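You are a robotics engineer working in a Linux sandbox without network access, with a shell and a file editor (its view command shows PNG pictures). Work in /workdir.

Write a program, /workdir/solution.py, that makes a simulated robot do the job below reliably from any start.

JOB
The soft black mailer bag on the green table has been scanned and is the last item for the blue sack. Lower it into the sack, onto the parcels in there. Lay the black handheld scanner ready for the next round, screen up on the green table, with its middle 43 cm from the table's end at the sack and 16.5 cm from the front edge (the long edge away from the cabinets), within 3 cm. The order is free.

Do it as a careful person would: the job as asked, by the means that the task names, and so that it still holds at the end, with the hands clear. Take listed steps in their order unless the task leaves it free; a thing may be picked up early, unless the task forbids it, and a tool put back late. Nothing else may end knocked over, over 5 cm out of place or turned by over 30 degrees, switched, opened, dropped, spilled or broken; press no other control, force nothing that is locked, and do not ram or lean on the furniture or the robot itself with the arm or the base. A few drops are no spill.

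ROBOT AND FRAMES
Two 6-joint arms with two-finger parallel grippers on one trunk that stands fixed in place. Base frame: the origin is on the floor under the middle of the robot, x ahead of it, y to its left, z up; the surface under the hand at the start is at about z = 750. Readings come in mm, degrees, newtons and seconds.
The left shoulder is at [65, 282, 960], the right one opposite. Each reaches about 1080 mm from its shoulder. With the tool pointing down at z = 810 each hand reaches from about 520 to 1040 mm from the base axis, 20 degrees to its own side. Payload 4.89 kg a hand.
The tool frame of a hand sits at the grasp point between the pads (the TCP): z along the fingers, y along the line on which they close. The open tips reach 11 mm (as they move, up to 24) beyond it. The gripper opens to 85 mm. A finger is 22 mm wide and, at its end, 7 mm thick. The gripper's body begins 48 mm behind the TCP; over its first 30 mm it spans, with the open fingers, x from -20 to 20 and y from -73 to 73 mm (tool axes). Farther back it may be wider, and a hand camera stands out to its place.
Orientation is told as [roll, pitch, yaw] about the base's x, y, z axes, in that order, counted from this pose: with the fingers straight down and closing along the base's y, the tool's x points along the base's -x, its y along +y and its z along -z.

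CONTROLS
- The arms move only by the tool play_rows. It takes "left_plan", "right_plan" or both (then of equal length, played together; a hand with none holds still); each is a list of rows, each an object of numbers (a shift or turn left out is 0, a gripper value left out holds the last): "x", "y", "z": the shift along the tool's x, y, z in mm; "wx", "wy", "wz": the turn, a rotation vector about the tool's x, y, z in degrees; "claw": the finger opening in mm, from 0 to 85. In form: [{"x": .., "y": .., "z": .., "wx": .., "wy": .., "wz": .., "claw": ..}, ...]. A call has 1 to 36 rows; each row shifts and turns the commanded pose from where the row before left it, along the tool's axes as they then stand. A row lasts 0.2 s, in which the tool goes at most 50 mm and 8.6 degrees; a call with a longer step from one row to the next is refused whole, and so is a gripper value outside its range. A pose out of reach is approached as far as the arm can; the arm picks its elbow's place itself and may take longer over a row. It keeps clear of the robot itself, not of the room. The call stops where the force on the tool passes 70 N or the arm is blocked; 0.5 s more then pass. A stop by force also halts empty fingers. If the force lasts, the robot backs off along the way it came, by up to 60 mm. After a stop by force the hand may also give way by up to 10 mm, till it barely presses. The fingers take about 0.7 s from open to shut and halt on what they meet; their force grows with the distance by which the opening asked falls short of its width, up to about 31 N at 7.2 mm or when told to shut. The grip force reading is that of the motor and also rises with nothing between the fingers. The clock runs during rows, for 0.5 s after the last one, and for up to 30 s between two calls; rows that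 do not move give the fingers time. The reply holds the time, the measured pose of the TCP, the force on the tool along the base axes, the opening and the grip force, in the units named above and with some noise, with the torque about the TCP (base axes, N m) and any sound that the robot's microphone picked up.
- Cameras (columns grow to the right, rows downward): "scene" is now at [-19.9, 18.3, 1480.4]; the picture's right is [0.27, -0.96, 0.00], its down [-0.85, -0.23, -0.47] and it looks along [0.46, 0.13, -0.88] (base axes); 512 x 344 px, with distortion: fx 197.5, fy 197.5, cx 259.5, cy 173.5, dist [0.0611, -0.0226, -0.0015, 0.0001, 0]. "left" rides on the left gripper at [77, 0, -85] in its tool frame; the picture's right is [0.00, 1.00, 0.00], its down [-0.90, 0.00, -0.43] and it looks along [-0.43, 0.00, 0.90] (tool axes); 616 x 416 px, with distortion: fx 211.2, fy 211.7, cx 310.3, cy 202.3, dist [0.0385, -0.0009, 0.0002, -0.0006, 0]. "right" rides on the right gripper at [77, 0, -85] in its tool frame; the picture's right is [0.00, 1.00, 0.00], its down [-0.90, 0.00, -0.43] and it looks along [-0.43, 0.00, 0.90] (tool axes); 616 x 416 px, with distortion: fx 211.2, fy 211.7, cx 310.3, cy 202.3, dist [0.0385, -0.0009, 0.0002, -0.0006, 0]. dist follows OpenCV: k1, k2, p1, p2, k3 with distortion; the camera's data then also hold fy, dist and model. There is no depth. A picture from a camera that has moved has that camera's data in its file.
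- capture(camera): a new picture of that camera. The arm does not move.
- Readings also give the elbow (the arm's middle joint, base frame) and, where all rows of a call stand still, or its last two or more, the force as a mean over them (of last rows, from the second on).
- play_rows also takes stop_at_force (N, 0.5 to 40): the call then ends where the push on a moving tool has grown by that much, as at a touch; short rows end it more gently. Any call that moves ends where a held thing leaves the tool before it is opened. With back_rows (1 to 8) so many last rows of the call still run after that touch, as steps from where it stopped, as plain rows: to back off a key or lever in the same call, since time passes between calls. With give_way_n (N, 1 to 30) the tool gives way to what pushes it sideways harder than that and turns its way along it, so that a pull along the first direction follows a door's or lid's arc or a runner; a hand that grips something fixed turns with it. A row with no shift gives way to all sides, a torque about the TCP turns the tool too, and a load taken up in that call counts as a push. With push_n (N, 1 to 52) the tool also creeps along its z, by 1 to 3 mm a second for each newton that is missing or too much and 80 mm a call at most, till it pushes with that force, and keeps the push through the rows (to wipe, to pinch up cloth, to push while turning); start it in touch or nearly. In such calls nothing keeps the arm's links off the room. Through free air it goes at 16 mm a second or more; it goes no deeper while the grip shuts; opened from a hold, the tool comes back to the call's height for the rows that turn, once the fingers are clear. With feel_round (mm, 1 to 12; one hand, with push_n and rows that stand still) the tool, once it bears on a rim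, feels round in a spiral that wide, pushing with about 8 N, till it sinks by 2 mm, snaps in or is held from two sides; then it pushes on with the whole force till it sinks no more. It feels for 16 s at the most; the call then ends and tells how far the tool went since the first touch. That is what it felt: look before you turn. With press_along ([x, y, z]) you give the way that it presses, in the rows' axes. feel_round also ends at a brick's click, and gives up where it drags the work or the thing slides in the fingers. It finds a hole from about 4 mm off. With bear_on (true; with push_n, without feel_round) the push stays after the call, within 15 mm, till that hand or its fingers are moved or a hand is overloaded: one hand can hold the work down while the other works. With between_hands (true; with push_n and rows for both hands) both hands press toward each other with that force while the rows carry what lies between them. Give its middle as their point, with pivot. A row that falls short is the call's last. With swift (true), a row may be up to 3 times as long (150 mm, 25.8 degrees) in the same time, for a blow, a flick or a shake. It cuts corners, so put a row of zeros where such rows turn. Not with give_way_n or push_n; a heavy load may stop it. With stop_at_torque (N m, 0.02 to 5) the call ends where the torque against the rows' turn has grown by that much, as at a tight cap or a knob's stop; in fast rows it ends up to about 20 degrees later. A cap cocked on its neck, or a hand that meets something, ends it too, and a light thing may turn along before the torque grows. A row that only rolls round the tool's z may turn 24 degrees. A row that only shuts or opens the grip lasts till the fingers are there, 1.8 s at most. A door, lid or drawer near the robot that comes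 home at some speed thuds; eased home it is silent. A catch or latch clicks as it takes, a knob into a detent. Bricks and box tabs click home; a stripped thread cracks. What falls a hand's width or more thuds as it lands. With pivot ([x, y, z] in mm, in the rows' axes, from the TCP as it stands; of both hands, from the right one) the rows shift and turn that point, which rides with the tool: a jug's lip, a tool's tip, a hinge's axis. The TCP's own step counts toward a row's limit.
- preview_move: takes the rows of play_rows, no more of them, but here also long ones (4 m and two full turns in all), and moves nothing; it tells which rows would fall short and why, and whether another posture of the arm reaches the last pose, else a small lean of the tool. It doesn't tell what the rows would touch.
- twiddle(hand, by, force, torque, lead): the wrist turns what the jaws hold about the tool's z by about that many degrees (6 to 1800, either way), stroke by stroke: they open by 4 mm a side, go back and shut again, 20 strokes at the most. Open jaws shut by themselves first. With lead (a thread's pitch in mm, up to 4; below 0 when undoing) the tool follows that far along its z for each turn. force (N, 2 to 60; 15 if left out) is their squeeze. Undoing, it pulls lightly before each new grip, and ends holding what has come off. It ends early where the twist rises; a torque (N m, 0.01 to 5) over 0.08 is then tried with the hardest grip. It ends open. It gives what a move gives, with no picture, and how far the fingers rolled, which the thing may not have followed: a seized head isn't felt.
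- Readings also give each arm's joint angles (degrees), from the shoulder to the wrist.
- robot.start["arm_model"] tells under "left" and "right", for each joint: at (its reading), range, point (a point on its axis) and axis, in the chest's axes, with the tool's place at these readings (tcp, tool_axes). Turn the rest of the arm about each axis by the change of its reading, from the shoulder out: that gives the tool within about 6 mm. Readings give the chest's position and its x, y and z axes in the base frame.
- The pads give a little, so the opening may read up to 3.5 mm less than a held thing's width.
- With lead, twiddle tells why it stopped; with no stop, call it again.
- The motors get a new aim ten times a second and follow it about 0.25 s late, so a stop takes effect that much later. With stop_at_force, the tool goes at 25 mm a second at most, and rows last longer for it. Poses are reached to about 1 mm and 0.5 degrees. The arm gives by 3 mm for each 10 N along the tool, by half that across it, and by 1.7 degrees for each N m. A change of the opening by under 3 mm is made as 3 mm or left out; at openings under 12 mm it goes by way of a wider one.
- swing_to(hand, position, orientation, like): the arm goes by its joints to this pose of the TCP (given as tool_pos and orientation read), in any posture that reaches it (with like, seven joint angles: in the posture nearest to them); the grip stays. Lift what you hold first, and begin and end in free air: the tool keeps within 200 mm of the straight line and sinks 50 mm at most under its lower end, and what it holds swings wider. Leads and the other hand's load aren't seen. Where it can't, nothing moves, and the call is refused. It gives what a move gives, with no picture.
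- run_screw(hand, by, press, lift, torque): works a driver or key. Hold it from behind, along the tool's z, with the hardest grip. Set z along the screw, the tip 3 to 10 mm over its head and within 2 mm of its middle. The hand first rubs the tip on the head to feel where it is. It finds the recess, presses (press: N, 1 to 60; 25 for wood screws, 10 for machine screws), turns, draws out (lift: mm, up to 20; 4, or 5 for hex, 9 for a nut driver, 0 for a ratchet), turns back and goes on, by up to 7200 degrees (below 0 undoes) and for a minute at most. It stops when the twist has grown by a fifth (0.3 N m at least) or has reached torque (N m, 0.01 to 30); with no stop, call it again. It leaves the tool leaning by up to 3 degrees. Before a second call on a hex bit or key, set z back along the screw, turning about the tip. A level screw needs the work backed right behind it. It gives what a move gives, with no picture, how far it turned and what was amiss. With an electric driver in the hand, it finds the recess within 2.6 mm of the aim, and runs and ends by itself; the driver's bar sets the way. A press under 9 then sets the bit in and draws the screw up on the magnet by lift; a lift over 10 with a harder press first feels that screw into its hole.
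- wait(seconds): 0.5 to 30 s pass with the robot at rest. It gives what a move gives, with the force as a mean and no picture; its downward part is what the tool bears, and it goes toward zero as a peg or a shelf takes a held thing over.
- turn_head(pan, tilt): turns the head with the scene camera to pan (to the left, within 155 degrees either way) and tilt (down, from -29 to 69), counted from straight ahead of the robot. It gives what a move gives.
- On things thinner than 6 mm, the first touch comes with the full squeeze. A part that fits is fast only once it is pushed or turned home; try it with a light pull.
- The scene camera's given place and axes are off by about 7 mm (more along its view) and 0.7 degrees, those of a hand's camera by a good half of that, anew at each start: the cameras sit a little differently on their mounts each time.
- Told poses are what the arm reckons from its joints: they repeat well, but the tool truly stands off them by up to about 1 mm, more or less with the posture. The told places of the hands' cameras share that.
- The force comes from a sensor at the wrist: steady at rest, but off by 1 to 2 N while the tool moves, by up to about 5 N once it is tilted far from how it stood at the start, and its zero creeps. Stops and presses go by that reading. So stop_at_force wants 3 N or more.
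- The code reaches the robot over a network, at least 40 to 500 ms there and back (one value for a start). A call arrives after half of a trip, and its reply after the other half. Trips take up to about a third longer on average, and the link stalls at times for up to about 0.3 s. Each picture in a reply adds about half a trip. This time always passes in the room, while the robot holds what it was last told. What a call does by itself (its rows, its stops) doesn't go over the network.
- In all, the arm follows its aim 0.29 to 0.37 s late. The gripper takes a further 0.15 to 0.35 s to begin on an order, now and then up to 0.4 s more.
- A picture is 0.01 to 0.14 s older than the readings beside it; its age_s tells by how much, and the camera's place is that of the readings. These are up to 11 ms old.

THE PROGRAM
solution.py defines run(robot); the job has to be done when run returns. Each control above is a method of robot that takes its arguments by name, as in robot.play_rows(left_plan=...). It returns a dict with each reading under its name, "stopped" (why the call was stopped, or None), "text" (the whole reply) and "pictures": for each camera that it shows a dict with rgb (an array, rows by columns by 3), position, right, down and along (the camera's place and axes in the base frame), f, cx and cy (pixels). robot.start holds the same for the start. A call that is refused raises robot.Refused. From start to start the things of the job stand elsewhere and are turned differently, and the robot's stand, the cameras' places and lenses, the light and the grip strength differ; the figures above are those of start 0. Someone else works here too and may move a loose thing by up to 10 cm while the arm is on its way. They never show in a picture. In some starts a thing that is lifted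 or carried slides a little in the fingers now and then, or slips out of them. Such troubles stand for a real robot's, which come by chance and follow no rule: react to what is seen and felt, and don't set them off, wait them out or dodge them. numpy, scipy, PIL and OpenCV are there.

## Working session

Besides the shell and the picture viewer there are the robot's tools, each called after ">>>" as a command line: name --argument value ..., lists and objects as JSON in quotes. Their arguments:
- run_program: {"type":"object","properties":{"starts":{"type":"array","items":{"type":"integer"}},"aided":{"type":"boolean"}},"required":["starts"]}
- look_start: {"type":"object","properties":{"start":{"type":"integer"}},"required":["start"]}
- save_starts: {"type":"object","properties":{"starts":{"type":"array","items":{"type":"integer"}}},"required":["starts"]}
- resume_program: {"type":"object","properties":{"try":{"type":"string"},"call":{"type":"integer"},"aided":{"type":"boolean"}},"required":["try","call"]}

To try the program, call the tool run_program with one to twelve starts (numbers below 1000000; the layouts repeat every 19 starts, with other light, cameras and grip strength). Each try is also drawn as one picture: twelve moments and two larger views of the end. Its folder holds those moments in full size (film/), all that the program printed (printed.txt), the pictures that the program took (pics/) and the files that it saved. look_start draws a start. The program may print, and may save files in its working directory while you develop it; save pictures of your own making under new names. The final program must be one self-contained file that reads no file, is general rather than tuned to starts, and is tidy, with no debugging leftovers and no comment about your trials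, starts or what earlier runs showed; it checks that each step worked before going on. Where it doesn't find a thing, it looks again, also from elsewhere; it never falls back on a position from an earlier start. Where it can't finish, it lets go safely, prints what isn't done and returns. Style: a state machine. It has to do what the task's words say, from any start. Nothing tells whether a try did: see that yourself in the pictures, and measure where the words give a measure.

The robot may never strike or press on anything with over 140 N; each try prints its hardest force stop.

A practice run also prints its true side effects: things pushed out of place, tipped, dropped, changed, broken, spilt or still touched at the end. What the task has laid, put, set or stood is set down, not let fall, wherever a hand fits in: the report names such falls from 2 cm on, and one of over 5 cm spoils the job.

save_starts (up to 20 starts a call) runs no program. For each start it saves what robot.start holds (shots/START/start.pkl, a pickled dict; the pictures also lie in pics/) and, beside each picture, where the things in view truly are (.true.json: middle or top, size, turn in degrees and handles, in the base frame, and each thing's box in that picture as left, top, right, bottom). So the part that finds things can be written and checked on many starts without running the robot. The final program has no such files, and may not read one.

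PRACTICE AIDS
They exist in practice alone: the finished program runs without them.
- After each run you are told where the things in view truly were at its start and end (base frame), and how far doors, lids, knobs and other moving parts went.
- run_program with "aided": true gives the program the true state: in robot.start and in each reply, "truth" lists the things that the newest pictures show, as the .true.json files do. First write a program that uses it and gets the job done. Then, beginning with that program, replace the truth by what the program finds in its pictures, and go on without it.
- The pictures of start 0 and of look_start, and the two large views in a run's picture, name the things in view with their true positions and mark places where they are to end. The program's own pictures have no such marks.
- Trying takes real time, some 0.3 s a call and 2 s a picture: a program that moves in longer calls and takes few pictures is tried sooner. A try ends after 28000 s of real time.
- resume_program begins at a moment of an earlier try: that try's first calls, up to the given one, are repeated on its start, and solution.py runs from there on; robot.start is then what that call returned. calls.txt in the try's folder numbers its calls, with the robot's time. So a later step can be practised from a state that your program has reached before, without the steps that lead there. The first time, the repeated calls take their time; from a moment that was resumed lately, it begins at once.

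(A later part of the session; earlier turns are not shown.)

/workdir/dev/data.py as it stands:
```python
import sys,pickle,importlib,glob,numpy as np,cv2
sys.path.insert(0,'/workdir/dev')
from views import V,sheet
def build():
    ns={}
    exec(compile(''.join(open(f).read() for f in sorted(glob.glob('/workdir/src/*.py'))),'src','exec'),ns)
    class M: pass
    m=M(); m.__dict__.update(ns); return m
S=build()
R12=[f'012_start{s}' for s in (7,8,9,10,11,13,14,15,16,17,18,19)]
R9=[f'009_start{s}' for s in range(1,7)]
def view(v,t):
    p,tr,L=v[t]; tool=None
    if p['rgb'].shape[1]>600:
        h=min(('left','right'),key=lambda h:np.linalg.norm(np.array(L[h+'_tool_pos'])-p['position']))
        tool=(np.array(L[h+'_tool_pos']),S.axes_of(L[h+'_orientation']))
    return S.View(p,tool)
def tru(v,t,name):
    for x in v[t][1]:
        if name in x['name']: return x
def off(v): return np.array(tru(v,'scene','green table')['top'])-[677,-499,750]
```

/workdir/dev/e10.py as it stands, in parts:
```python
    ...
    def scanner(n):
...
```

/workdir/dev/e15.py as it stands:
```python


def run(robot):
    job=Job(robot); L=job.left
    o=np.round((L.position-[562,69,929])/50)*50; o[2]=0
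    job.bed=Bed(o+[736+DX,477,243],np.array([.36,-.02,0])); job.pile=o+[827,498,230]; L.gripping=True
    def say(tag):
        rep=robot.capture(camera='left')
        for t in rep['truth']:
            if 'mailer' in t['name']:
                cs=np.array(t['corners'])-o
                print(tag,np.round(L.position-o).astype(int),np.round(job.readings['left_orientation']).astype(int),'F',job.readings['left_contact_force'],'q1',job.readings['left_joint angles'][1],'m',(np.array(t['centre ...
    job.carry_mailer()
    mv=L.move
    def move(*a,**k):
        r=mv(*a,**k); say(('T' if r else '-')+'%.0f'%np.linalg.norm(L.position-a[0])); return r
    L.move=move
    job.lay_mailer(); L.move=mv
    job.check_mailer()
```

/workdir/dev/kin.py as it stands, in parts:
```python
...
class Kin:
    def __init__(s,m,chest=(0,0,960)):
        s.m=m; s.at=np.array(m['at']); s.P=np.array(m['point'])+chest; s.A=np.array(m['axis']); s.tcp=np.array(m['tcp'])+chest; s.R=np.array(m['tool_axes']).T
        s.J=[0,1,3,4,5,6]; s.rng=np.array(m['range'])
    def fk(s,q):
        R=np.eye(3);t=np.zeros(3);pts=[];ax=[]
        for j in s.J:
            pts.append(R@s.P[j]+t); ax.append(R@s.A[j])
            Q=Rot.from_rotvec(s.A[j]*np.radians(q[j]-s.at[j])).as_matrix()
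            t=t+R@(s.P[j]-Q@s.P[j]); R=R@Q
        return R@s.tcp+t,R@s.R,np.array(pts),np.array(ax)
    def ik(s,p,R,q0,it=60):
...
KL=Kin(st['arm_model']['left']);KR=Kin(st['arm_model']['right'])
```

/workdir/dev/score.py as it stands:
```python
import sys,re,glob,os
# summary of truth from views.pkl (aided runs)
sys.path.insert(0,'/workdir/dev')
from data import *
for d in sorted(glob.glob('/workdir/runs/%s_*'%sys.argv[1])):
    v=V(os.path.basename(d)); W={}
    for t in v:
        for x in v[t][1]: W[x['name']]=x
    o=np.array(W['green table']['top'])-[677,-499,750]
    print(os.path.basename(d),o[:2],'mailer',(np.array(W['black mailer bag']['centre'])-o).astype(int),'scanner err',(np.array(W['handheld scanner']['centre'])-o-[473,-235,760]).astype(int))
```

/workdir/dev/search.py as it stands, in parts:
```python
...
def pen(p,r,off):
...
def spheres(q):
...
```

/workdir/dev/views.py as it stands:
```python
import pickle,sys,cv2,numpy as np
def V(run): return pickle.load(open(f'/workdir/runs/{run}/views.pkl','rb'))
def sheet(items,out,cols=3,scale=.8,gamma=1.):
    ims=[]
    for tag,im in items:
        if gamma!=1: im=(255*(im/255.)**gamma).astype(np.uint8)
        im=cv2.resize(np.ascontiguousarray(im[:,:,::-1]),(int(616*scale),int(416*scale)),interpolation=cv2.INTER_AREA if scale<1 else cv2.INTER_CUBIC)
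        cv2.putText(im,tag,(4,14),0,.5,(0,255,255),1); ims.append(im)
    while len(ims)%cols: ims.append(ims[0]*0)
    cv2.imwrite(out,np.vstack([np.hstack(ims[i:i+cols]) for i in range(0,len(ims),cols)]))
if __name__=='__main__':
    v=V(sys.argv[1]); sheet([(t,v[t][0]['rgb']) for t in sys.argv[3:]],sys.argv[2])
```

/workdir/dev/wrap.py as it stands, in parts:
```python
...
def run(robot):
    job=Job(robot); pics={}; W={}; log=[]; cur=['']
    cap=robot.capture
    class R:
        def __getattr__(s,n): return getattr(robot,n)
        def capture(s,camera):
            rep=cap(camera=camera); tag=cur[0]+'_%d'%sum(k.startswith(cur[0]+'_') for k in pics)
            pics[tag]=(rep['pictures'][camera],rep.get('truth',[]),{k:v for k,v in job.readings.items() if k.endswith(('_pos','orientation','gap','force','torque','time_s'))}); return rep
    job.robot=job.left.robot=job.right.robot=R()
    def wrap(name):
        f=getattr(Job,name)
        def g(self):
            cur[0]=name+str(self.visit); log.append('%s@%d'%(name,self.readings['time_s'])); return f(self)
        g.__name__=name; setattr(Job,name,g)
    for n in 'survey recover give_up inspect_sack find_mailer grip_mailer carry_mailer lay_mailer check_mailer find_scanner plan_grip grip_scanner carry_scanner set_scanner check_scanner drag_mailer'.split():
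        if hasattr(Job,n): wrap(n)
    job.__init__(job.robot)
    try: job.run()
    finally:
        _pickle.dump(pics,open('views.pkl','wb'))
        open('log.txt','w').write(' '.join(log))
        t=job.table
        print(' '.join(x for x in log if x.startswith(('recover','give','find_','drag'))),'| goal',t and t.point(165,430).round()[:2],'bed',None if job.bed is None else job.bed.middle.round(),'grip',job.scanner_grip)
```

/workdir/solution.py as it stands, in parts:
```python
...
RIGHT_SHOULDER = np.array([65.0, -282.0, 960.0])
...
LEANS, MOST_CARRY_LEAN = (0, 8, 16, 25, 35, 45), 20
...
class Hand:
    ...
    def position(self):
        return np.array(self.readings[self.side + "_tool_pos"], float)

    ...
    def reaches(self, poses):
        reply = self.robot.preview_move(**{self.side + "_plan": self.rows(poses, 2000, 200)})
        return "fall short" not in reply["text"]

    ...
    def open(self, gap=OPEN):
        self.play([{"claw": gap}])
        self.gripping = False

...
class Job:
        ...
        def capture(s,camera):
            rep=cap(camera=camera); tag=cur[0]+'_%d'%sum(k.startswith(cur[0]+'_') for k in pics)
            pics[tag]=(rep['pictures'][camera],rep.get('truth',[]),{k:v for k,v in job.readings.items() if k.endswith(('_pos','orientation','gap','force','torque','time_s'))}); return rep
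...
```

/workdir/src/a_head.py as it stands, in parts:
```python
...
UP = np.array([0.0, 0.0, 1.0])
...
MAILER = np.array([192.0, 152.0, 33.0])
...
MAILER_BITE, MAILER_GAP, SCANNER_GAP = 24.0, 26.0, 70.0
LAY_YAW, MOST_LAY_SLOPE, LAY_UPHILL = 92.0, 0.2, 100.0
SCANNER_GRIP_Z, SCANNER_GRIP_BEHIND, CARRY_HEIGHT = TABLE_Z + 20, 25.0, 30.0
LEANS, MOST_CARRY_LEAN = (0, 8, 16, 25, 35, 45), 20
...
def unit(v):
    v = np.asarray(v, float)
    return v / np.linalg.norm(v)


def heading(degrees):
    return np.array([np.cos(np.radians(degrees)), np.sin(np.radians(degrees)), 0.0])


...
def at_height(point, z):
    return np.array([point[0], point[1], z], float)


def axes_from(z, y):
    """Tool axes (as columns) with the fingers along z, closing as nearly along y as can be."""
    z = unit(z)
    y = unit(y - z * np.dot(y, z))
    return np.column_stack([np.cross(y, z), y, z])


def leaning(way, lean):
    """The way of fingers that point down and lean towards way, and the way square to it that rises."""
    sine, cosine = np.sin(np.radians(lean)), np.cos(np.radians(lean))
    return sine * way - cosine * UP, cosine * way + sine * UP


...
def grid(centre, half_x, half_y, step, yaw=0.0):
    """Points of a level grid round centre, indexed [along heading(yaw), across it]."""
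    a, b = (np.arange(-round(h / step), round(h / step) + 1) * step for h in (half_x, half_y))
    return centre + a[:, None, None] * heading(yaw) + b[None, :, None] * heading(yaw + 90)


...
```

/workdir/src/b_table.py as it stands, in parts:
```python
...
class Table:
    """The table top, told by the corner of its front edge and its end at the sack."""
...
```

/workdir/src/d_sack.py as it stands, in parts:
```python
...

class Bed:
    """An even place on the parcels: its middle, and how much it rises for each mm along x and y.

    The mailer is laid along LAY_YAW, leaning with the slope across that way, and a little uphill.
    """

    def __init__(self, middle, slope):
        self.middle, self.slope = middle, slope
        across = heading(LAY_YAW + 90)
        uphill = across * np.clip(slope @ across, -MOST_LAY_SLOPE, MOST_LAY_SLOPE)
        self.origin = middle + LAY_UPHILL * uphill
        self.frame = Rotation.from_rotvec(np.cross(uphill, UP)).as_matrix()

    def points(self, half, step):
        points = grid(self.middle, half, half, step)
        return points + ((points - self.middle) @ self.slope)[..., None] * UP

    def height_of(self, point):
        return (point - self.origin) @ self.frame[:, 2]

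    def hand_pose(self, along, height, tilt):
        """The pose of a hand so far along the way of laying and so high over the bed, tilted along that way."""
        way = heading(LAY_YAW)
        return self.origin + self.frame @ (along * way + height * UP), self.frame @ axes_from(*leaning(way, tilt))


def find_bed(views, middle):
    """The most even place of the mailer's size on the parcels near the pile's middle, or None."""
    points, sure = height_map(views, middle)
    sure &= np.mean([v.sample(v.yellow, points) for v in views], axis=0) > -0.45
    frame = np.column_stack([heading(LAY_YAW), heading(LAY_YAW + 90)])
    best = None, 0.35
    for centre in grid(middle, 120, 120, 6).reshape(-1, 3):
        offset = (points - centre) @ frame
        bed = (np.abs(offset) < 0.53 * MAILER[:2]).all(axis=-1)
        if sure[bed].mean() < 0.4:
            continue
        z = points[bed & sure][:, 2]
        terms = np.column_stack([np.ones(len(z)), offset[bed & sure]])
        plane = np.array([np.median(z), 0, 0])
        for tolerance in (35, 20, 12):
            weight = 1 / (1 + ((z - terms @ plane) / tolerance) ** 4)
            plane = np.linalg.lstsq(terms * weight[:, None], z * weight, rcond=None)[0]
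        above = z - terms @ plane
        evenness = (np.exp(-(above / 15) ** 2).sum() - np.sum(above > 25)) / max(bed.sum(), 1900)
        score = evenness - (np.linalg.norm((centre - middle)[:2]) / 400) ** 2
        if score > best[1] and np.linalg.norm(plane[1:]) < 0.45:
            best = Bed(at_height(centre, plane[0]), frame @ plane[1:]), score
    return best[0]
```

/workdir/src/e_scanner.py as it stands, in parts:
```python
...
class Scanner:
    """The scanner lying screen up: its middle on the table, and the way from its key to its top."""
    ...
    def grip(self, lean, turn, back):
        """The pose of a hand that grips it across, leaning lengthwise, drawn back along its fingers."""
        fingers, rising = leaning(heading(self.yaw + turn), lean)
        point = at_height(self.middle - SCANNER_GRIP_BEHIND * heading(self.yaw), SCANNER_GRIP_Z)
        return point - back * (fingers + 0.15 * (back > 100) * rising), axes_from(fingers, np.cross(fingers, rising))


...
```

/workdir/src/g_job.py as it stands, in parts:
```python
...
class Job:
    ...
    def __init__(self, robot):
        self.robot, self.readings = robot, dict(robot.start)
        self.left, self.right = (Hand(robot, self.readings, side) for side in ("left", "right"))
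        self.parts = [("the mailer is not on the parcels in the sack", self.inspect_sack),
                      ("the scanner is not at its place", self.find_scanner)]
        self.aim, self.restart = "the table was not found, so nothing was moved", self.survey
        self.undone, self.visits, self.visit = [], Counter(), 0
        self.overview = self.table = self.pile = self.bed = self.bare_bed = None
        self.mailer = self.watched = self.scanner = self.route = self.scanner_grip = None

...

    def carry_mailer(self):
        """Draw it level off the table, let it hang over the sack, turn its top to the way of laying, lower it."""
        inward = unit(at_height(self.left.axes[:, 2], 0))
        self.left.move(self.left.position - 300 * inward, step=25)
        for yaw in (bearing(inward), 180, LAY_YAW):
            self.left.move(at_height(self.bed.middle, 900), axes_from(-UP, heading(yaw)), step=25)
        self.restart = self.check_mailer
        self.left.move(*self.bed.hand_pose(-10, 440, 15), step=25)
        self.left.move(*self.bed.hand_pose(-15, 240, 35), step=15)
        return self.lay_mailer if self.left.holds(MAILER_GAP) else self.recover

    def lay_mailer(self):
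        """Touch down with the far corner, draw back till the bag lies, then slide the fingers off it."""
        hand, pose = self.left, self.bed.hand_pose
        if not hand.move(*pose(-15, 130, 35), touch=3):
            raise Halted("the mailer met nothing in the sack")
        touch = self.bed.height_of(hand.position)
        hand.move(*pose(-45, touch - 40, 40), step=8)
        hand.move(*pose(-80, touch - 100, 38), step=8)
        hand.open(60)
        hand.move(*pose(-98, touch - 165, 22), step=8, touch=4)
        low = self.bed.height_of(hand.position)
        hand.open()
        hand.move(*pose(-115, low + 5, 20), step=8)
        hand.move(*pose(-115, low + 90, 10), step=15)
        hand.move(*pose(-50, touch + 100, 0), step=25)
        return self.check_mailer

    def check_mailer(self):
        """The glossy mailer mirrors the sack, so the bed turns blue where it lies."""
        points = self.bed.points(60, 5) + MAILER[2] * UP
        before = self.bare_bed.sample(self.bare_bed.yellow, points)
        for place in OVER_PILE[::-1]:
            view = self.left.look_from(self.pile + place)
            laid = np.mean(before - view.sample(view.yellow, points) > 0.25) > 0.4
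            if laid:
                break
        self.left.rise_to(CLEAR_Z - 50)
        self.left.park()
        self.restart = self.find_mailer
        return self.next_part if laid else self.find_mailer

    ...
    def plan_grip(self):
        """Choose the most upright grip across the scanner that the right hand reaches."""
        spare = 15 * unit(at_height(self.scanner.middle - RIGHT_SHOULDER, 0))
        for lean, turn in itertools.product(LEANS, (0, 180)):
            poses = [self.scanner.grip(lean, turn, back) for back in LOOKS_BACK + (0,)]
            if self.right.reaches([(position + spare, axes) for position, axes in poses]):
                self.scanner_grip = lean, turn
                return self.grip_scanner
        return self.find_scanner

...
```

```bash
cd /workdir; cat runs/021_start33/log.txt; echo; sed -n 28,52p runs/021_start33/calls.txt | tr '\n' ';'; echo; cat dev/search.py | head -40
cat > dev/e16.py <<'E'


def run(robot):
    L=robot.start
    print(L['stopped'],L['left_tool_pos'],L['left_orientation'],L['left_joint angles'],L['left_elbow'],L['left_contact_force'])
    robot.turn_head(pan=35,tilt=55); robot.capture(camera='scene'); robot.capture(camera='right')
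E
cat src/*.py dev/e16.py > solution.py
```

```text
survey@0 inspect_sack@10 find_mailer@27 grip_mailer@36 carry_mailer@54 lay_mailer@73 recover@87 check_mailer@102 find_scanner@113 plan_grip@117 grip_scanner@117 carry_scanner@132 recover@136 find_scanner@150 plan_grip@156 grip_scanner@156 carry_scanner@172 set_scanner@177 check_scanner@184
28 45.0 s play_rows;29 45.4 s capture;30 49.5 s play_rows;31 52.3 s play_rows;32 54.1 s play_rows;33 57.6 s play_rows;34 61.0 s play_rows;35 63.8 s play_rows;36 66.9 s play_rows;37 69.9 s play_rows;38 73.7 s play_rows;39 76.8 s play_rows;40 79.2 s play_rows;41 82.0 s play_rows;42 83.5 s play_rows;43 87.1 s play_rows;44 88.9 s play_rows;45 91.1 s play_rows;46 97.2 s play_rows;47 97.6 s preview_move;48 99.5 s play_rows;49 100.7 s play_rows;50 101.0 s preview_move;51 102.6 s play_rows;52 106.1 s play_rows;
import sys; sys.path.insert(0,'dev')
from kin import *; from lib import frame
import cv2
np.set_printoptions(precision=0,suppress=True,linewidth=200)
rim=np.array([(615,300),(600,400),(610,500),(640,660),(750,700),(880,725),(980,690),(1075,590),(1055,450),(1010,320),(900,240),(740,240),(645,265)],np.float32)
low=np.array([(640,330),(625,400),(625,500),(650,650),(750,660),(880,670),(960,650),(1010,590),(1000,450),(980,340),(900,295),(740,290),(660,295)],np.float32)
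def pen(p,r,off):
    p=p-off
    t=np.clip((p[2]-200)/440,0,1); poly=(low*(1-t)+rim*t).astype(np.float32)
    d=cv2.pointPolygonTest(poly,(float(p[0]),float(p[1])),True)
    if p[2]>640:
        h=p[2]-640
        if h>r: return -99
        r=np.sqrt(r*r-h*h)
    return r-d
def spheres(q):
    p,R,pts,ax=KL.fk(q); z=R[:,2]; S=[]
    wc=p-242*z
    for t in np.linspace(80,262,6): S.append((p-t*z,40,'hand'))
    S.append((p+R@[77,0,-85],20,'cam'))
    for t in np.linspace(-.2,1,4): S.append((pts[4]+(wc-pts[4])*t,40,'w2'))
    for t in np.linspace(-.2,1,4): S.append((pts[3]+(pts[4]-pts[3])*t,42,'w1'))
    for t in np.linspace(0,.8,10): S.append((pts[3]+(pts[2]-pts[3])*t,40,'fore'))
    return S
def ev(p,R,off,q0):
    q,e=KL.ik(p+off,R,q0)
    S=spheres(q); w={}
    for c,r,n in S: w[n]=max(w.get(n,-99),pen(c,r,off))
    tb=min(np.hypot(max(0,c[1]-off[1]-(171+(820-c[0]+off[0])*.07)),max(0,690-c[2],c[2]-750))-r for c,r,n in S)
    return q,e,w,tb
if __name__=='__main__':
  for yaw in(60,90,110,128):
    u=np.array([np.cos(np.radians(yaw)),np.sin(np.radians(yaw)),0])
    tcp=np.array([745,480,345.])-u*88
    for phi in(30,45):
      for lam in(0,15,30):
        s,c=np.sin(np.radians(phi)),np.cos(np.radians(phi))
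        R=frame(u*s+[0,0,-c],u*c+[0,0,s])
        R=R@Rot.from_euler('y',np.sign(R[0,0])*lam,degrees=True).as_matrix()
        out=f'{yaw} {phi} {lam} {tcp}'
```

>>> resume_program --try "021_start33" --call 43 --aided true

```text
start 33: the program ran to its end; ended at 90 s after 3 calls; force stops 0; side effects: sack is still touched; mailer is still touched; picture: runs/022_start33/film.png
truly, at the start (base frame, mm): black mailer bag middle [569.0, 29.0, 874.0]; blue sack middle [865.0, 526.0, 321.0]; handheld scanner middle [833.0, -132.0, 760.0], turned -37.0 degrees; green table top [727.0, -449.0, 750.0], turned -94.0 degrees; held parcel middle [570.0, 20.0, 804.0], turned -90.0 degrees; front scan key middle [798.0, -180.0, 770.0], slid to -0.0 (shut 0.0, open 1.0); left scan key middle [810.0, -100.0, 760.0], slid to -0.0 (shut 0.0, open 1.0)
truly, at the end (base frame, mm): black mailer bag middle [790.0, 515.0, 263.0]; blue sack middle [858.0, 508.0, 280.0]; handheld scanner middle [833.0, -132.0, 760.0], turned -37.0 degrees; green table top [727.0, -449.0, 750.0], turned -94.0 degrees; wide bagged parcel middle [798.0, 525.0, 209.0], turned -90.0 degrees; small oblong parcel middle [951.0, 473.0, 220.0], turned 0.0 degrees; long bagged carton middle [775.0, 525.0, 75.0], turned -92.0 degrees; big bagged carton middle [950.0, 525.0, 96.0], turned -90.0 degrees; small upright parcel middle [982.0, 632.0, 253.0], turned -42.0 degrees; left cabinet left door middle [1134.0, 431.0, 383.0], turned to 4.6 degrees (shut 0.0, open 100.0); held parcel middle [570.0, 20.0, 804.0], turned -90.0 degrees; front scan key middle [798.0, -180.0, 770.0], slid to -0.0 (shut 0.0, open 1.0); left scan key middle [810.0, -100.0, 760.0], slid to -0.0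 (shut 0.0, open 1.0)
truly, parts that move: front scan key slides from 0 (shut) to 1 (open) mm: -0 at the start, -0 to -0 on the way, -0 at the end; left scan key slides from 0 (shut) to 1 (open) mm: -0 at the start, -0 to -0 on the way, -0 at the end; left cabinet left door turns from 0 (shut) to 100 (open) degrees: 4.6 at the start, 4.6 to 4.6 on the way, 4.6 at the end
stopped in row 9 (left hand): the arm was blocked (upper arm on something outside); the commanded pose is now the measured one [801.9, 421.4, 283.4] [24.0, -11.7, 1.8] [-2.9, 109.5, 0.0, 40.5, 162.1, 113.8, -1.1] [460.1, 433.0, 818.0] [-1.3, 1.6, 1.4]
```

View /workdir/runs/022_start33/film.png

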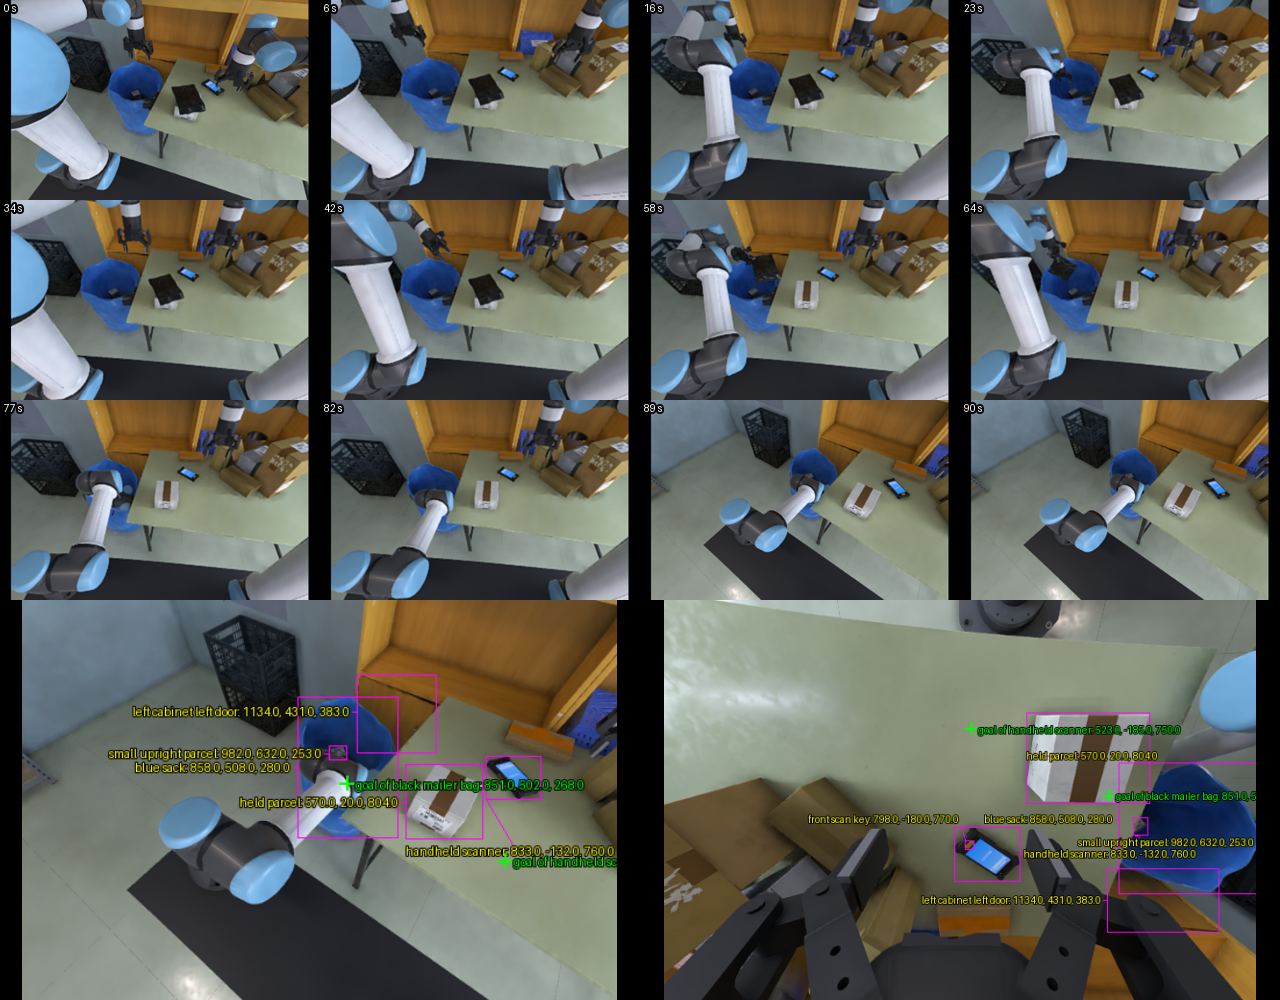

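```bash
cd /workdir; python3 - <<'E'
import sys; sys.path.insert(0,'dev')
from data import *
import os
for d in sorted(glob.glob('runs/021_*'))+['runs/019_start0']+sorted(glob.glob('runs/012_*')):
    v=V(os.path.basename(d)); W={}; F={}
    for t in v:
        for x in v[t][1]: W[x['name']]=x; F.setdefault(x['name'],x)
    o=np.array(W['green table']['top'])-[677,-499,750]
    f=lambda x:(str((np.array(x['centre'])-o).astype(int)),x.get('tilt'),x.get('yaw'))
    print(d[5:],o[:2],'mailer',f(W['black mailer bag'])[0],'oblong',*f(F['small oblong parcel']),'->',*f(W['small oblong parcel']),'upright',*f(W['small upright parcel']))
E
```

```text
021_start23 [ 0. 50.] mailer [738 476 262] oblong [871 430 256] 39 0.0 -> [900 426 220] 0 0.0 upright [932 582 253] 0 -42.0
021_start24 [  0. -50.] mailer [724 482 258] oblong [871 430 256] 39 0.0 -> [874 429 255] 37 0.0 upright [932 582 253] 0 -42.0
021_start26 [-50.  50.] mailer [712 479 254] oblong [871 430 256] 39 0.0 -> [871 430 256] 38 0.0 upright [932 582 253] 0 -42.0
021_start29 [ 50. -50.] mailer [709 472 253] oblong [871 430 256] 39 0.0 -> [873 429 255] 37 0.0 upright [932 582 253] 0 -42.0
021_start33 [50. 50.] mailer [740 465 263] oblong [871 430 256] 39 0.0 -> [901 423 220] 0 0.0 upright [932 582 253] 0 -42.0
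021_start35 [ 0. 50.] mailer [734 482 261] oblong [871 430 256] 39 0.0 -> [879 427 254] 35 0.0 upright [932 582 253] 0 -42.0
019_start0 [0. 0.] mailer [699 458 250] oblong [871 430 256] 39 0.0 -> [871 430 256] 38 0.0 upright [932 582 253] 0 -42.0
012_start10 [ 50. -50.] mailer [705 416 252] oblong [871 430 256] 39 0.0 -> [874 427 255] 37 0.0 upright [932 582 253] 0 -42.0
012_start11 [ 0. 50.] mailer [712 417 254] oblong [871 430 256] 39 0.0 -> [873 428 255] 37 0.0 upright [932 582 253] 0 -42.0
012_start13 [  0. -50.] mailer [808 263  98] oblong [871 430 256] 39 0.0 -> [877 429 255] 36 0.0 upright [932 582 253] 0 -42.0
012_start14 [50. 50.] mailer [732 474 261] oblong [871 430 256] 39 0.0 -> [873 428 255] 38 0.0 upright [932 582 253] 0 -42.0
012_start15 [ 0. 50.] mailer [705 410 251] oblong [871 430 256] 39 0.0 -> [873 428 255] 37 0.0 upright [932 582 253] 0 -42.0
012_start16 [ 0. 50.] mailer [714 420 254] oblong [871 430 256] 39 0.0 -> [873 427 255] 37 0.0 upright [932 582 253] 0 -42.0
012_start17 [-50. -50.] mailer [701 405 250] oblong [871 430 256] 39 0.0 -> [873 427 255] 37 0.0 upright [932 582 253] 0 -42.0
012_start18 [-50. -50.] mailer [728 471 259] oblong [871 430 256] 39 0.0 -> [874 428 255] 37 0.0 upright [932 582 253] 0 -42.0
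012_start19 [0. 0.] mailer [707 411 252] oblong [871 430 256] 39 0.0 -> [874 427 255] 37 0.0 upright [932 582 253] 0 -42.0
012_start7 [-50.  50.] mailer [712 415 254] oblong [871 430 256] 39 0.0 -> [873 428 255] 37 0.0 upright [932 582 253] 0 -42.0
012_start8 [ 0. 50.] mailer [707 414 252] oblong [871 430 256] 39 0.0 -> [873 428 255] 37 0.0 upright [932 582 253] 0 -42.0
012_start9 [  0. -50.] mailer [707 413 252] oblong [871 430 256] 39 0.0 -> [873 428 255] 38 0.0 upright [932 582 253] 0 -42.0
```

```bash
cd /workdir; cat > dev/t_clear.py <<'E'
import sys; sys.path.insert(0,'dev')
from data import *
from kin import *
import search
def clear(q,o):
    p,R,pts,ax=KL.fk(q); e=pts[2]-131*ax[1]*np.sign(ax[1][1])
    T=S.Table(o+[338,205,750],-4); d=e-T.corner
    v=np.array([min(d@T.inward,0),min(d@T.lengthwise,0),max(d[2],0)])
    w=max(search.pen(c,r,o) for c,r,n in search.spheres(q))
    return np.linalg.norm(v)-86,w
q0=np.array([-2.9,109.5,0,40.5,162.1,113.8,-1.1])
print(clear(q0,np.array([50,50,0.])))
for name,seq in dict(old=[(-15,190,35),(-45,150,40),(-80,90,38),(-98,38,22),(-115,43,20)],new=[(-15,190,35),(-45,150,33),(-80,90,24),(-98,44,10),(-115,49,8)]).items():
  for sl,up in ((0,0),(.1,5),(.2,5)):
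    S.Bed.__init__.__globals__.update(MOST_LAY_SLOPE=sl,LAY_UPHILL=up/max(sl,.01))
    out=f'{name} {sl}'
    for o in ([50,50,0.],[50,-50,0.],[-50,50,0.]):
        o=np.array(o); B=S.Bed(o+[738,470,240],np.array([.36,0,0])); q=q0; out+=' |'
        for a in seq:
            q,e=KL.ik(*B.hand_pose(*a),q); c,w=clear(q,o); out+=f' {q[1]:.0f}/{c:.0f}/{w:.0f}'
    print(out)
E
python3 dev/t_clear.py
```

```text
(np.float64(0.26357970773699435), np.float64(133.64411923491892))
old 0 | 90/141/32 97/80/60 106/13/91 109/6/107 108/11/99 | 90/159/29 98/95/48 108/28/80 111/32/109 110/32/94 | 84/183/34 91/126/61 98/68/80 101/60/61 100/65/64
old 0.1 | 89/146/65 97/84/84 105/17/106 109/9/121 107/14/112 | 89/165/63 97/101/72 106/34/93 110/34/119 109/35/106 | 85/179/65 92/121/84 99/63/97 102/55/78 101/59/83
old 0.2 | 89/146/102 97/84/110 105/18/124 109/9/137 107/14/127 | 89/165/101 96/102/101 106/36/111 109/34/133 108/36/124 | 87/170/101 93/112/111 100/54/120 103/47/99 102/51/104
new 0 | 90/141/32 95/103/47 101/61/69 105/48/97 104/51/87 | 90/159/29 95/119/36 102/79/59 106/74/92 105/74/83 | 84/183/34 89/147/48 94/108/52 98/97/50 97/100/44
new 0.1 | 89/146/65 94/107/72 100/64/89 104/51/114 103/54/105 | 89/165/63 94/124/64 101/82/79 105/76/107 104/76/101 | 85/179/65 90/142/73 95/104/74 99/93/68 98/95/64
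new 0.2 | 89/146/102 94/107/102 100/64/113 105/51/133 104/54/128 | 89/165/101 94/124/99 101/82/103 105/75/126 104/75/121 | 87/170/101 91/133/102 97/95/99 100/87/87 99/88/89
```

```bash
cd /workdir; python3 - <<'E'
s=open('src/d_sack.py').read()
i=s.index('class Bed'); j=s.index('def find_bed')
s=s[:i]+s[j:]
s=s.replace("best = Bed(at_height(centre, plane[0]), frame @ plane[1:]), score","best = at_height(centre, plane[0]), score")
s=s.replace('"""The most even place of','"""Middle of the most even place of')
open('src/d_sack.py','w').write(s)
s=open('src/a_head.py').read()
s=s.replace("LAY_YAW, MOST_LAY_SLOPE, LAY_UPHILL = 92.0, 0.2, 100.0\n","LAY_YAW = 92.0\n")
open('src/a_head.py','w').write(s)
s=open('src/g_job.py').read()
s=s.replace("self.bed.middle","self.bed").replace("self.bed.hand_pose","self.over_bed").replace("self.bed.points(60, 5) + MAILER[2] * UP","grid(self.bed + MAILER[2] * UP, 60, 60, 5)")
s=s.replace("self.bed.height_of(hand.position)","hand.position[2] - self.bed[2]")
s=s.replace('''    def carry_mailer''','''    def over_bed(self, along, height, tilt):
        """The pose of a hand so far along the way of laying from the bed and so high, tilted along that way."""
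        way = heading(LAY_YAW)
        return self.bed + along * way + height * UP, axes_from(*leaning(way, tilt))

    def carry_mailer''')
s=s.replace("touch - 40, 40)","touch - 40, 33)").replace("touch - 100, 38)","touch - 100, 24)").replace("touch - 165, 22)","touch - 165, 10)").replace("low + 5, 20)","low + 5, 8)").replace("low + 90, 10)","low + 90, 5)")
open('src/g_job.py','w').write(s)
s=open('dev/wrap.py').read()
s=s.replace("job.bed.middle","job.bed")
open('dev/wrap.py','w').write(s)
s=open('dev/e15.py').read()
s=s.replace("Bed(o+[736+DX,477,243],np.array([.36,-.02,0]))","o+[732+DX,477+DY,241]").replace("    job.check_mailer()","    job.check_mailer(); print([(t['centre']-o,t['tilt']) for t in robot.capture(camera='left')['truth'] if 'oblong' in t['name']])")
open('dev/e15.py','w').write(s)
E
(cat src/*.py; echo DX,DY=0,0; cat dev/e15.py) > solution.py
```

```text
(no output)
```

>>> resume_program --try "021_start33" --call 32 --aided true

```text
start 33: the program crashed; ended at 99 s after 22 calls; force stops 0; side effects: none; picture: runs/023_start33/film.png
truly, at the start (base frame, mm): black mailer bag middle [569.0, 29.0, 874.0]; blue sack middle [865.0, 526.0, 321.0]; handheld scanner middle [833.0, -132.0, 760.0], turned -37.0 degrees; green table top [727.0, -449.0, 750.0], turned -94.0 degrees; held parcel middle [570.0, 20.0, 804.0], turned -90.0 degrees; front scan key middle [798.0, -180.0, 770.0], slid to -0.0 (shut 0.0, open 1.0); left scan key middle [810.0, -100.0, 760.0], slid to -0.0 (shut 0.0, open 1.0)
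truly, at the end (base frame, mm): black mailer bag middle [769.0, 527.0, 256.0]; blue sack middle [865.0, 527.0, 320.0]; handheld scanner middle [833.0, -132.0, 760.0], turned -37.0 degrees; green table top [727.0, -449.0, 750.0], turned -94.0 degrees; small oblong parcel middle [924.0, 477.0, 255.0], turned 0.0 degrees; wide bagged parcel middle [798.0, 525.0, 209.0], turned -90.0 degrees; small upright parcel middle [982.0, 632.0, 253.0], turned -42.0 degrees; held parcel middle [570.0, 20.0, 804.0], turned -90.0 degrees; left cabinet left door middle [1134.0, 431.0, 383.0], turned to 4.6 degrees (shut 0.0, open 100.0); front scan key middle [798.0, -180.0, 770.0], slid to -0.0 (shut 0.0, open 1.0)
truly, parts that move: front scan key slides from 0 (shut) to 1 (open) mm: -0 at the start, -0 to -0 on the way, -0 at the end; left scan key slides from 0 (shut) to 1 (open) mm: -0 at the start, -0 to -0 on the way, -0 at the end; left cabinet left door turns from 0 (shut) to 100 (open) degrees: 4.6 at the start, 4.6 to 4.6 on the way, 4.6 at the end
T59 [732 462 430] [35  0  2] F [-0.9, 0.0, 0.3] q1 89.4 m [730 515 346] [708 447 440] [727 577 257]
-1 [733 432 391] [33  0  2] F [-1.0, 0.6, -0.7] q1 94.0 m [728 499 318] [733 416 397] [720 592 244]
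-2 [736 397 332] [25 -1  2] F [-1.2, 3.9, 2.5] q1 100.1 m [729 475 279] [735 382 339] [716 589 251]
T21 [734 384 286] [14  0  2] F [-2.5, -0.2, 1.6] q1 104.6 m [719 477 256] [732 357 271] [702 595 251]
-0 [736 362 291] [8 0 2] F [-0.3, 1.5, 0.2] q1 102.8 m [719 477 256] [734 353 261] [701 596 251]
-1 [736 362 376] [5 0 2] F [-0.1, 0.8, -0.7] q1 90.1 m [719 477 256] [734 353 261] [701 596 251]
-0 [734 427 530] [0 0 2] F [0.4, 0.3, -0.5] q1 70.5 m [719 477 256] [734 353 261] [701 596 251]
Traceback (most recent call last):
  File "solution.py", line 878, in run
    job.check_mailer(); print([(t['centre']-o,t['tilt']) for t in robot.capture(camera='left')['truth'] if 'oblong' in t['name']])
    ~~~~~~~~~~~~~~~~^^
  File "solution.py", line 782, in check_mailer
    before = self.bare_bed.sample(self.bare_bed.yellow, points)
             ^^^^^^^^^^^^^^^^^^^^
AttributeError: 'NoneType' object has no attribute 'sample'
```

```bash
cd /workdir; cat > dev/t_far.py <<'E'
import sys; sys.path.insert(0,'dev')
from data import *
from kin import *
q0=np.array([25,40,0,60,100,90,150.])
def spare(sc,lean,back):
    p,R=sc.grip(lean,0,back); u=S.unit(S.at_height(sc.middle-[65,-282,0],0)); q=q0; best=None
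    for s in range(-120,100,3):
        q,e=KR.ik(p+s*u,R,q,it=100)
        if e<1: best=s; qq=q.copy()
        elif best is not None: break
    return best
for xy in ((987,101),(1028,-10),(896,51)):
    sc=S.Scanner(np.array([*xy,0.]),53)
    print(xy,[(lean,[spare(sc,lean,b) for b in (130,55,0)]) for lean in (16,25,35,45,50,55,60)])
    for lean in (35,45,55):
        q,e=KR.ik(*sc.grip(lean,0,0),q0,it=200); p,R,pts,ax=KR.fk(q); print('  ',lean,round(e),q.round(),pts[3].round(),pts[4].round(),(p-242*R[:,2]).round())
E
python3 dev/t_far.py
```

```text
(987, 101) [(16, [-21, -48, -57]), (25, [27, -9, -30]), (35, [75, 24, -3]), (45, [99, 51, 12]), (50, [99, 57, 18]), (55, [99, 63, 18]), (60, [99, 63, 18])]
   35 97 [ 17.  90.   0.   5. 125.  70. 149.] [ 838. -178.  921.] [802. -56. 921.] [885. -31. 970.]
   45 0 [ 16.  86.   0.  21. 145.  65. 152.] [ 828. -199.  879.] [794. -77. 879.] [869. -56. 941.]
   55 0 [ 14.  87.   0.  26. 161.  59. 155.] [ 820. -217.  834.] [788. -94. 834.] [853. -77. 909.]
(1028, -10) [(16, [-18, -42, -51]), (25, [30, -6, -24]), (35, [72, 27, 0]), (45, [99, 51, 15]), (50, [99, 60, 21]), (55, [99, 63, 21]), (60, [99, 63, 21])]
   35 0 [  9.  89.   0.   8. 124.  67. 142.] [ 862. -281.  923.] [ 841. -155.  923.] [ 929. -141.  968.]
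   45 0 [  8.  84.   0.  24. 143.  60. 145.] [ 847. -304.  883.] [ 829. -178.  883.] [ 910. -167.  941.]
   55 0 [  7.  85.   0.  28. 158.  54. 149.] [ 838. -323.  839.] [ 823. -197.  839.] [ 894. -188.  909.]
(896, 51) [(16, [84, 57, 45]), (25, [99, 93, 75]), (35, [99, 99, 99]), (45, [99, 99, 99]), (50, [99, 99, 99]), (55, [99, 99, 99]), (60, [99, 99, 99])]
   35 0 [ 15.  65.   0.  58. 152.  69. 148.] [ 747. -225.  920.] [ 713. -103.  920.] [797. -80. 968.]
   45 0 [ 14.  67.   0.  63. 167.  63. 150.] [ 732. -248.  880.] [ 701. -125.  880.] [ 778. -106.  941.]
   55 0 [ 12.  70.   0.  64. 181.  58. 154.] [ 723. -266.  835.] [ 696. -142.  835.] [ 762. -127.  909.]
```

```bash
cd /workdir; python3 - <<'E'
s=open('src/g_job.py').read()
i=s.index('        spare = 15 *'); j=s.index('            poses = [self.scanner.grip')
s=s[:i]+'''        outward = unit(at_height(self.scanner.middle - RIGHT_SHOULDER, 0))
        for lean, turn in itertools.product(LEANS, (0, 180)):
            spare = (15 if lean < LEANS[-1] else -10) * outward
'''+s[j:]
s=s.replace('"""Choose the most upright grip across the scanner that the right hand reaches."""','"""Choose the most upright grip on the scanner that leaves reach to spare, or else the flattest."""')
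open('src/g_job.py','w').write(s)
s=open('dev/score.py').read()
s=s.replace("'scanner err'","'oblong tilt',W['small oblong parcel']['tilt'],'scanner err'")
open('dev/score.py','w').write(s)
E
cat src/*.py dev/wrap.py > solution.py
```

```text
(no output)
```

>>> run_program --starts '[23,31,33,21,22,36]' --aided true

```text
start 23: the program ran to its end; ended at 179 s after 105 calls; force stops 0; side effects: none; picture: runs/024_start23/film.png
truly, at the start (base frame, mm): black mailer bag middle [519.0, 29.0, 874.0]; blue sack middle [815.0, 526.0, 321.0]; handheld scanner middle [987.0, 101.0, 760.0], turned -37.0 degrees; green table top [677.0, -449.0, 750.0], turned -94.0 degrees; held parcel middle [520.0, 20.0, 804.0], turned -90.0 degrees
truly, at the end (base frame, mm): black mailer bag middle [711.0, 544.0, 253.0]; blue sack middle [814.0, 527.0, 320.0]; handheld scanner middle [472.0, -182.0, 760.0], turned -37.0 degrees; green table top [677.0, -449.0, 750.0], turned -94.0 degrees; front scan key middle [437.0, -230.0, 770.0], slid to -0.0 (shut 0.0, open 1.0); held parcel middle [520.0, 20.0, 804.0], turned -90.0 degrees; long parcel middle [711.0, -483.0, 787.0], turned -52.0 degrees
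truly, parts that move: left scan key slides from 0 (shut) to 1 (open) mm: -0 at the start, -0 to -0 on the way, -0 at the end; left cabinet left door turns from 0 (shut) to 100 (open) degrees: 4.6 at the start, 4.6 to 4.6 on the way, 4.6 at the end; front scan key slides from 0 (shut) to 1 (open) mm: -0 at the start, -0 to -0 on the way, -0 at the end; right scan key slides from 0 (shut) to 1 (open) mm: -0 at the start, -0 to -0 on the way, -0 at the end; scanner power key slides from 0 (shut) to 1 (open) mm: -0 at the start, -0 to -0 on the way, -0 at the end
Done.
find_mailer@27 find_scanner@103 find_scanner@142 | goal [ 472. -183.] bed [733. 540. 242.] grip (0, 0)

start 31: the program ran to its end; ended at 163 s after 108 calls; force stops 0; side effects: none; picture: runs/024_start31/film.png
truly, at the start (base frame, mm): black mailer bag middle [569.0, -71.0, 874.0]; blue sack middle [865.0, 426.0, 321.0]; handheld scanner middle [1028.0, -10.0, 760.0], turned -37.0 degrees; green table top [727.0, -549.0, 750.0], turned -94.0 degrees; held parcel middle [570.0, -80.0, 804.0], turned -90.0 degrees
truly, at the end (base frame, mm): black mailer bag middle [758.0, 444.0, 252.0]; blue sack middle [864.0, 426.0, 320.0]; handheld scanner middle [523.0, -277.0, 760.0], turned -38.0 degrees; green table top [727.0, -549.0, 750.0], turned -94.0 degrees; front scan key middle [487.0, -324.0, 770.0], slid to -0.0 (shut 0.0, open 1.0); held parcel middle [570.0, -80.0, 804.0], turned -90.0 degrees; long parcel middle [761.0, -583.0, 787.0], turned -52.0 degrees
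truly, parts that move: left scan key slides from 0 (shut) to 1 (open) mm: -0 at the start, -0 to -0 on the way, -0 at the end; left cabinet left door turns from 0 (shut) to 100 (open) degrees: 4.6 at the start, 4.6 to 4.6 on the way, 4.6 at the end; front scan key slides from 0 (shut) to 1 (open) mm: -0 at the start, -0 to -0 on the way, -0 at the end; right scan key slides from 0 (shut) to 1 (open) mm: -0 at the start, -0 to -0 on the way, -0 at the end; scanner power key slides from 0 (shut) to 1 (open) mm: -0 at the start, -0 to -0 on the way, -0 at the end
carry_scanner: stopped in row 12 (right hand): the held thing left the tool; the commanded pose is now the measured one
Done.
find_mailer@24 find_scanner@94 recover@116 find_scanner@129 | goal [ 523. -276.] bed [782. 439. 247.] grip (0, 0)

start 33: the program ran to its end; ended at 173 s after 98 calls; force stops 0; side effects: none; picture: runs/024_start33/film.png
truly, at the start (base frame, mm): black mailer bag middle [569.0, 29.0, 874.0]; blue sack middle [865.0, 526.0, 321.0]; handheld scanner middle [833.0, -132.0, 760.0], turned -37.0 degrees; green table top [727.0, -449.0, 750.0], turned -94.0 degrees; held parcel middle [570.0, 20.0, 804.0], turned -90.0 degrees; front scan key middle [798.0, -180.0, 770.0], slid to -0.0 (shut 0.0, open 1.0); left scan key middle [810.0, -100.0, 760.0], slid to -0.0 (shut 0.0, open 1.0)
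truly, at the end (base frame, mm): black mailer bag middle [778.0, 530.0, 259.0]; blue sack middle [865.0, 527.0, 320.0]; handheld scanner middle [525.0, -189.0, 760.0], turned -38.0 degrees; green table top [727.0, -449.0, 750.0], turned -94.0 degrees; front scan key middle [488.0, -235.0, 770.0], slid to -0.0 (shut 0.0, open 1.0); held parcel middle [570.0, 20.0, 804.0], turned -90.0 degrees; long parcel middle [761.0, -483.0, 787.0], turned -52.0 degrees
truly, parts that move: front scan key slides from 0 (shut) to 1 (open) mm: -0 at the start, -0 to -0 on the way, -0 at the end; left scan key slides from 0 (shut) to 1 (open) mm: -0 at the start, -0 to -0 on the way, -0 at the end; left cabinet left door turns from 0 (shut) to 100 (open) degrees: 4.6 at the start, 4.6 to 4.6 on the way, 4.6 at the end; right scan key slides from 0 (shut) to 1 (open) mm: -0 at the start, -0 to -0 on the way, -0 at the end; scanner power key slides from 0 (shut) to 1 (open) mm: -0 at the start, -0 to -0 on the way, -0 at the end
carry_scanner: stopped in row 1 (right hand): the held thing left the tool; the commanded pose is now the measured one
Done.
find_mailer@28 find_scanner@103 recover@124 find_scanner@138 | goal [ 524. -189.] bed [789. 530. 240.] grip (0, 0)

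start 21: the program ran to its end; ended at 173 s after 110 calls; force stops 0; side effects: none; picture: runs/024_start21/film.png
truly, at the start (base frame, mm): black mailer bag middle [469.0, -21.0, 874.0]; blue sack middle [765.0, 476.0, 321.0]; handheld scanner middle [699.0, -185.0, 760.0], turned -37.0 degrees; green table top [627.0, -499.0, 750.0], turned -94.0 degrees; front scan key middle [664.0, -233.0, 770.0], slid to -0.0 (shut 0.0, open 1.0); left scan key middle [676.0, -153.0, 760.0], slid to -0.0 (shut 0.0, open 1.0); tall parcel middle [841.0, -422.0, 843.0], turned -45.0 degrees; long parcel middle [661.0, -533.0, 787.0], turned -52.0 degrees; held parcel middle [470.0, -30.0, 804.0], turned -90.0 degrees; orange-taped parcel middle [951.0, -211.0, 765.0], turned -87.0 degrees; patterned parcel middle [926.0, -514.0, 856.0], turned -72.0 degrees
truly, at the end (base frame, mm): black mailer bag middle [660.0, 472.0, 253.0]; blue sack middle [764.0, 477.0, 320.0]; handheld scanner middle [699.0, -185.0, 760.0], turned -37.0 degrees; green table top [627.0, -499.0, 750.0], turned -94.0 degrees; front scan key middle [664.0, -233.0, 770.0], slid to -0.0 (shut 0.0, open 1.0); long parcel middle [661.0, -533.0, 787.0], turned -52.0 degrees; tall parcel middle [841.0, -422.0, 843.0], turned -45.0 degrees; held parcel middle [470.0, -30.0, 804.0], turned -90.0 degrees; big parcel middle [658.0, -738.0, 988.0], turned -66.0 degrees
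truly, parts that move: front scan key slides from 0 (shut) to 1 (open) mm: -0 at the start, -0 to -0 on the way, -0 at the end; left scan key slides from 0 (shut) to 1 (open) mm: -0 at the start, -0 to -0 on the way, -0 at the end; left cabinet left door turns from 0 (shut) to 100 (open) degrees: 4.6 at the start, 4.6 to 4.6 on the way, 4.6 at the end
Not done: the scanner is not at its place
find_mailer@27 find_mailer@34 find_mailer@38 find_mailer@42 find_scanner@115 find_scanner@120 find_scanner@124 find_scanner@130 find_scanner@135 find_scanner@139 find_scanner@145 find_scanner@150 find_scanner@155 find_scanner@160 give_up@165 | goal [ 320. -248.] bed [675. 475. 240.] grip None

start 22: the program ran to its end; ended at 135 s after 74 calls; force stops 0; side effects: none; picture: runs/024_start22/film.png
truly, at the start (base frame, mm): black mailer bag middle [469.0, -71.0, 874.0]; blue sack middle [765.0, 426.0, 321.0]; handheld scanner middle [816.0, 38.0, 760.0], turned -37.0 degrees; green table top [627.0, -549.0, 750.0], turned -94.0 degrees; held parcel middle [470.0, -80.0, 804.0], turned -90.0 degrees; left scan key middle [793.0, 70.0, 760.0], slid to -0.0 (shut 0.0, open 1.0); front scan key middle [781.0, -10.0, 770.0], slid to -0.0 (shut 0.0, open 1.0)
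truly, at the end (base frame, mm): black mailer bag middle [654.0, 447.0, 251.0]; blue sack middle [764.0, 426.0, 320.0]; handheld scanner middle [416.0, -288.0, 760.0], turned -37.0 degrees; green table top [627.0, -549.0, 750.0], turned -94.0 degrees; front scan key middle [381.0, -335.0, 770.0], slid to -0.0 (shut 0.0, open 1.0); held parcel middle [470.0, -80.0, 804.0], turned -90.0 degrees; long parcel middle [661.0, -583.0, 787.0], turned -52.0 degrees
truly, parts that move: left scan key slides from 0 (shut) to 1 (open) mm: -0 at the start, -0 to -0 on the way, -0 at the end; front scan key slides from 0 (shut) to 1 (open) mm: -0 at the start, -0 to -0 on the way, -0 at the end; left cabinet left door turns from 0 (shut) to 100 (open) degrees: 4.6 at the start, 4.6 to 4.6 on the way, 4.6 at the end; right scan key slides from 0 (shut) to 1 (open) mm: -0 at the start, -0 to -0 on the way, -0 at the end; scanner power key slides from 0 (shut) to 1 (open) mm: -0 at the start, -0 to -0 on the way, -0 at the end
Done.
find_mailer@24 find_scanner@98 | goal [ 417. -285.] bed [681. 438. 246.] grip (0, 0)

start 36: the program ran to its end; ended at 125 s after 74 calls; force stops 0; side effects: none; picture: runs/024_start36/film.png
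truly, at the start (base frame, mm): black mailer bag middle [469.0, -71.0, 874.0]; blue sack middle [765.0, 426.0, 321.0]; handheld scanner middle [860.0, 13.0, 760.0], turned -37.0 degrees; green table top [627.0, -549.0, 750.0], turned -94.0 degrees; held parcel middle [470.0, -80.0, 804.0], turned -90.0 degrees; tall parcel middle [841.0, -472.0, 843.0], turned -45.0 degrees; long parcel middle [661.0, -583.0, 787.0], turned -52.0 degrees; front scan key middle [825.0, -35.0, 770.0], slid to -0.0 (shut 0.0, open 1.0); orange-taped parcel middle [951.0, -261.0, 765.0], turned -87.0 degrees
truly, at the end (base frame, mm): black mailer bag middle [657.0, 403.0, 252.0]; blue sack middle [764.0, 426.0, 320.0]; handheld scanner middle [422.0, -291.0, 760.0], turned -36.0 degrees; green table top [627.0, -549.0, 750.0], turned -94.0 degrees; front scan key middle [387.0, -339.0, 770.0], slid to -0.0 (shut 0.0, open 1.0); held parcel middle [470.0, -80.0, 804.0], turned -90.0 degrees; long parcel middle [661.0, -583.0, 787.0], turned -52.0 degrees
truly, parts that move: front scan key slides from 0 (shut) to 1 (open) mm: -0 at the start, -0 to -0 on the way, -0 at the end; left scan key slides from 0 (shut) to 1 (open) mm: -0 at the start, -0 to -0 on the way, -0 at the end; left cabinet left door turns from 0 (shut) to 100 (open) degrees: 4.6 at the start, 4.6 to 4.6 on the way, 4.6 at the end; right scan key slides from 0 (shut) to 1 (open) mm: -0 at the start, -0 to -0 on the way, -0 at the end; scanner power key slides from 0 (shut) to 1 (open) mm: -0 at the start, -0 to -0 on the way, -0 at the end
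Done.
find_mailer@23 find_scanner@93 | goal [ 424. -290.] bed [681. 428. 228.] grip (0, 0)
```

```bash
cd /workdir; python3 dev/score.py 024
```

```text
024_start21 [-50.   0.] mailer [710 472 253] oblong tilt 38 scanner err [276  50   0]
024_start22 [-50. -50.] mailer [704 497 251] oblong tilt 38 scanner err [-7 -3  0]
024_start23 [ 0. 50.] mailer [711 494 253] oblong tilt 38 scanner err [-1  3  0]
024_start31 [ 50. -50.] mailer [708 494 252] oblong tilt 38 scanner err [0 8 0]
024_start33 [50. 50.] mailer [728 480 259] oblong tilt 35 scanner err [ 2 -4  0]
024_start36 [-50. -50.] mailer [707 453 252] oblong tilt 38 scanner err [-1 -6  0]
```

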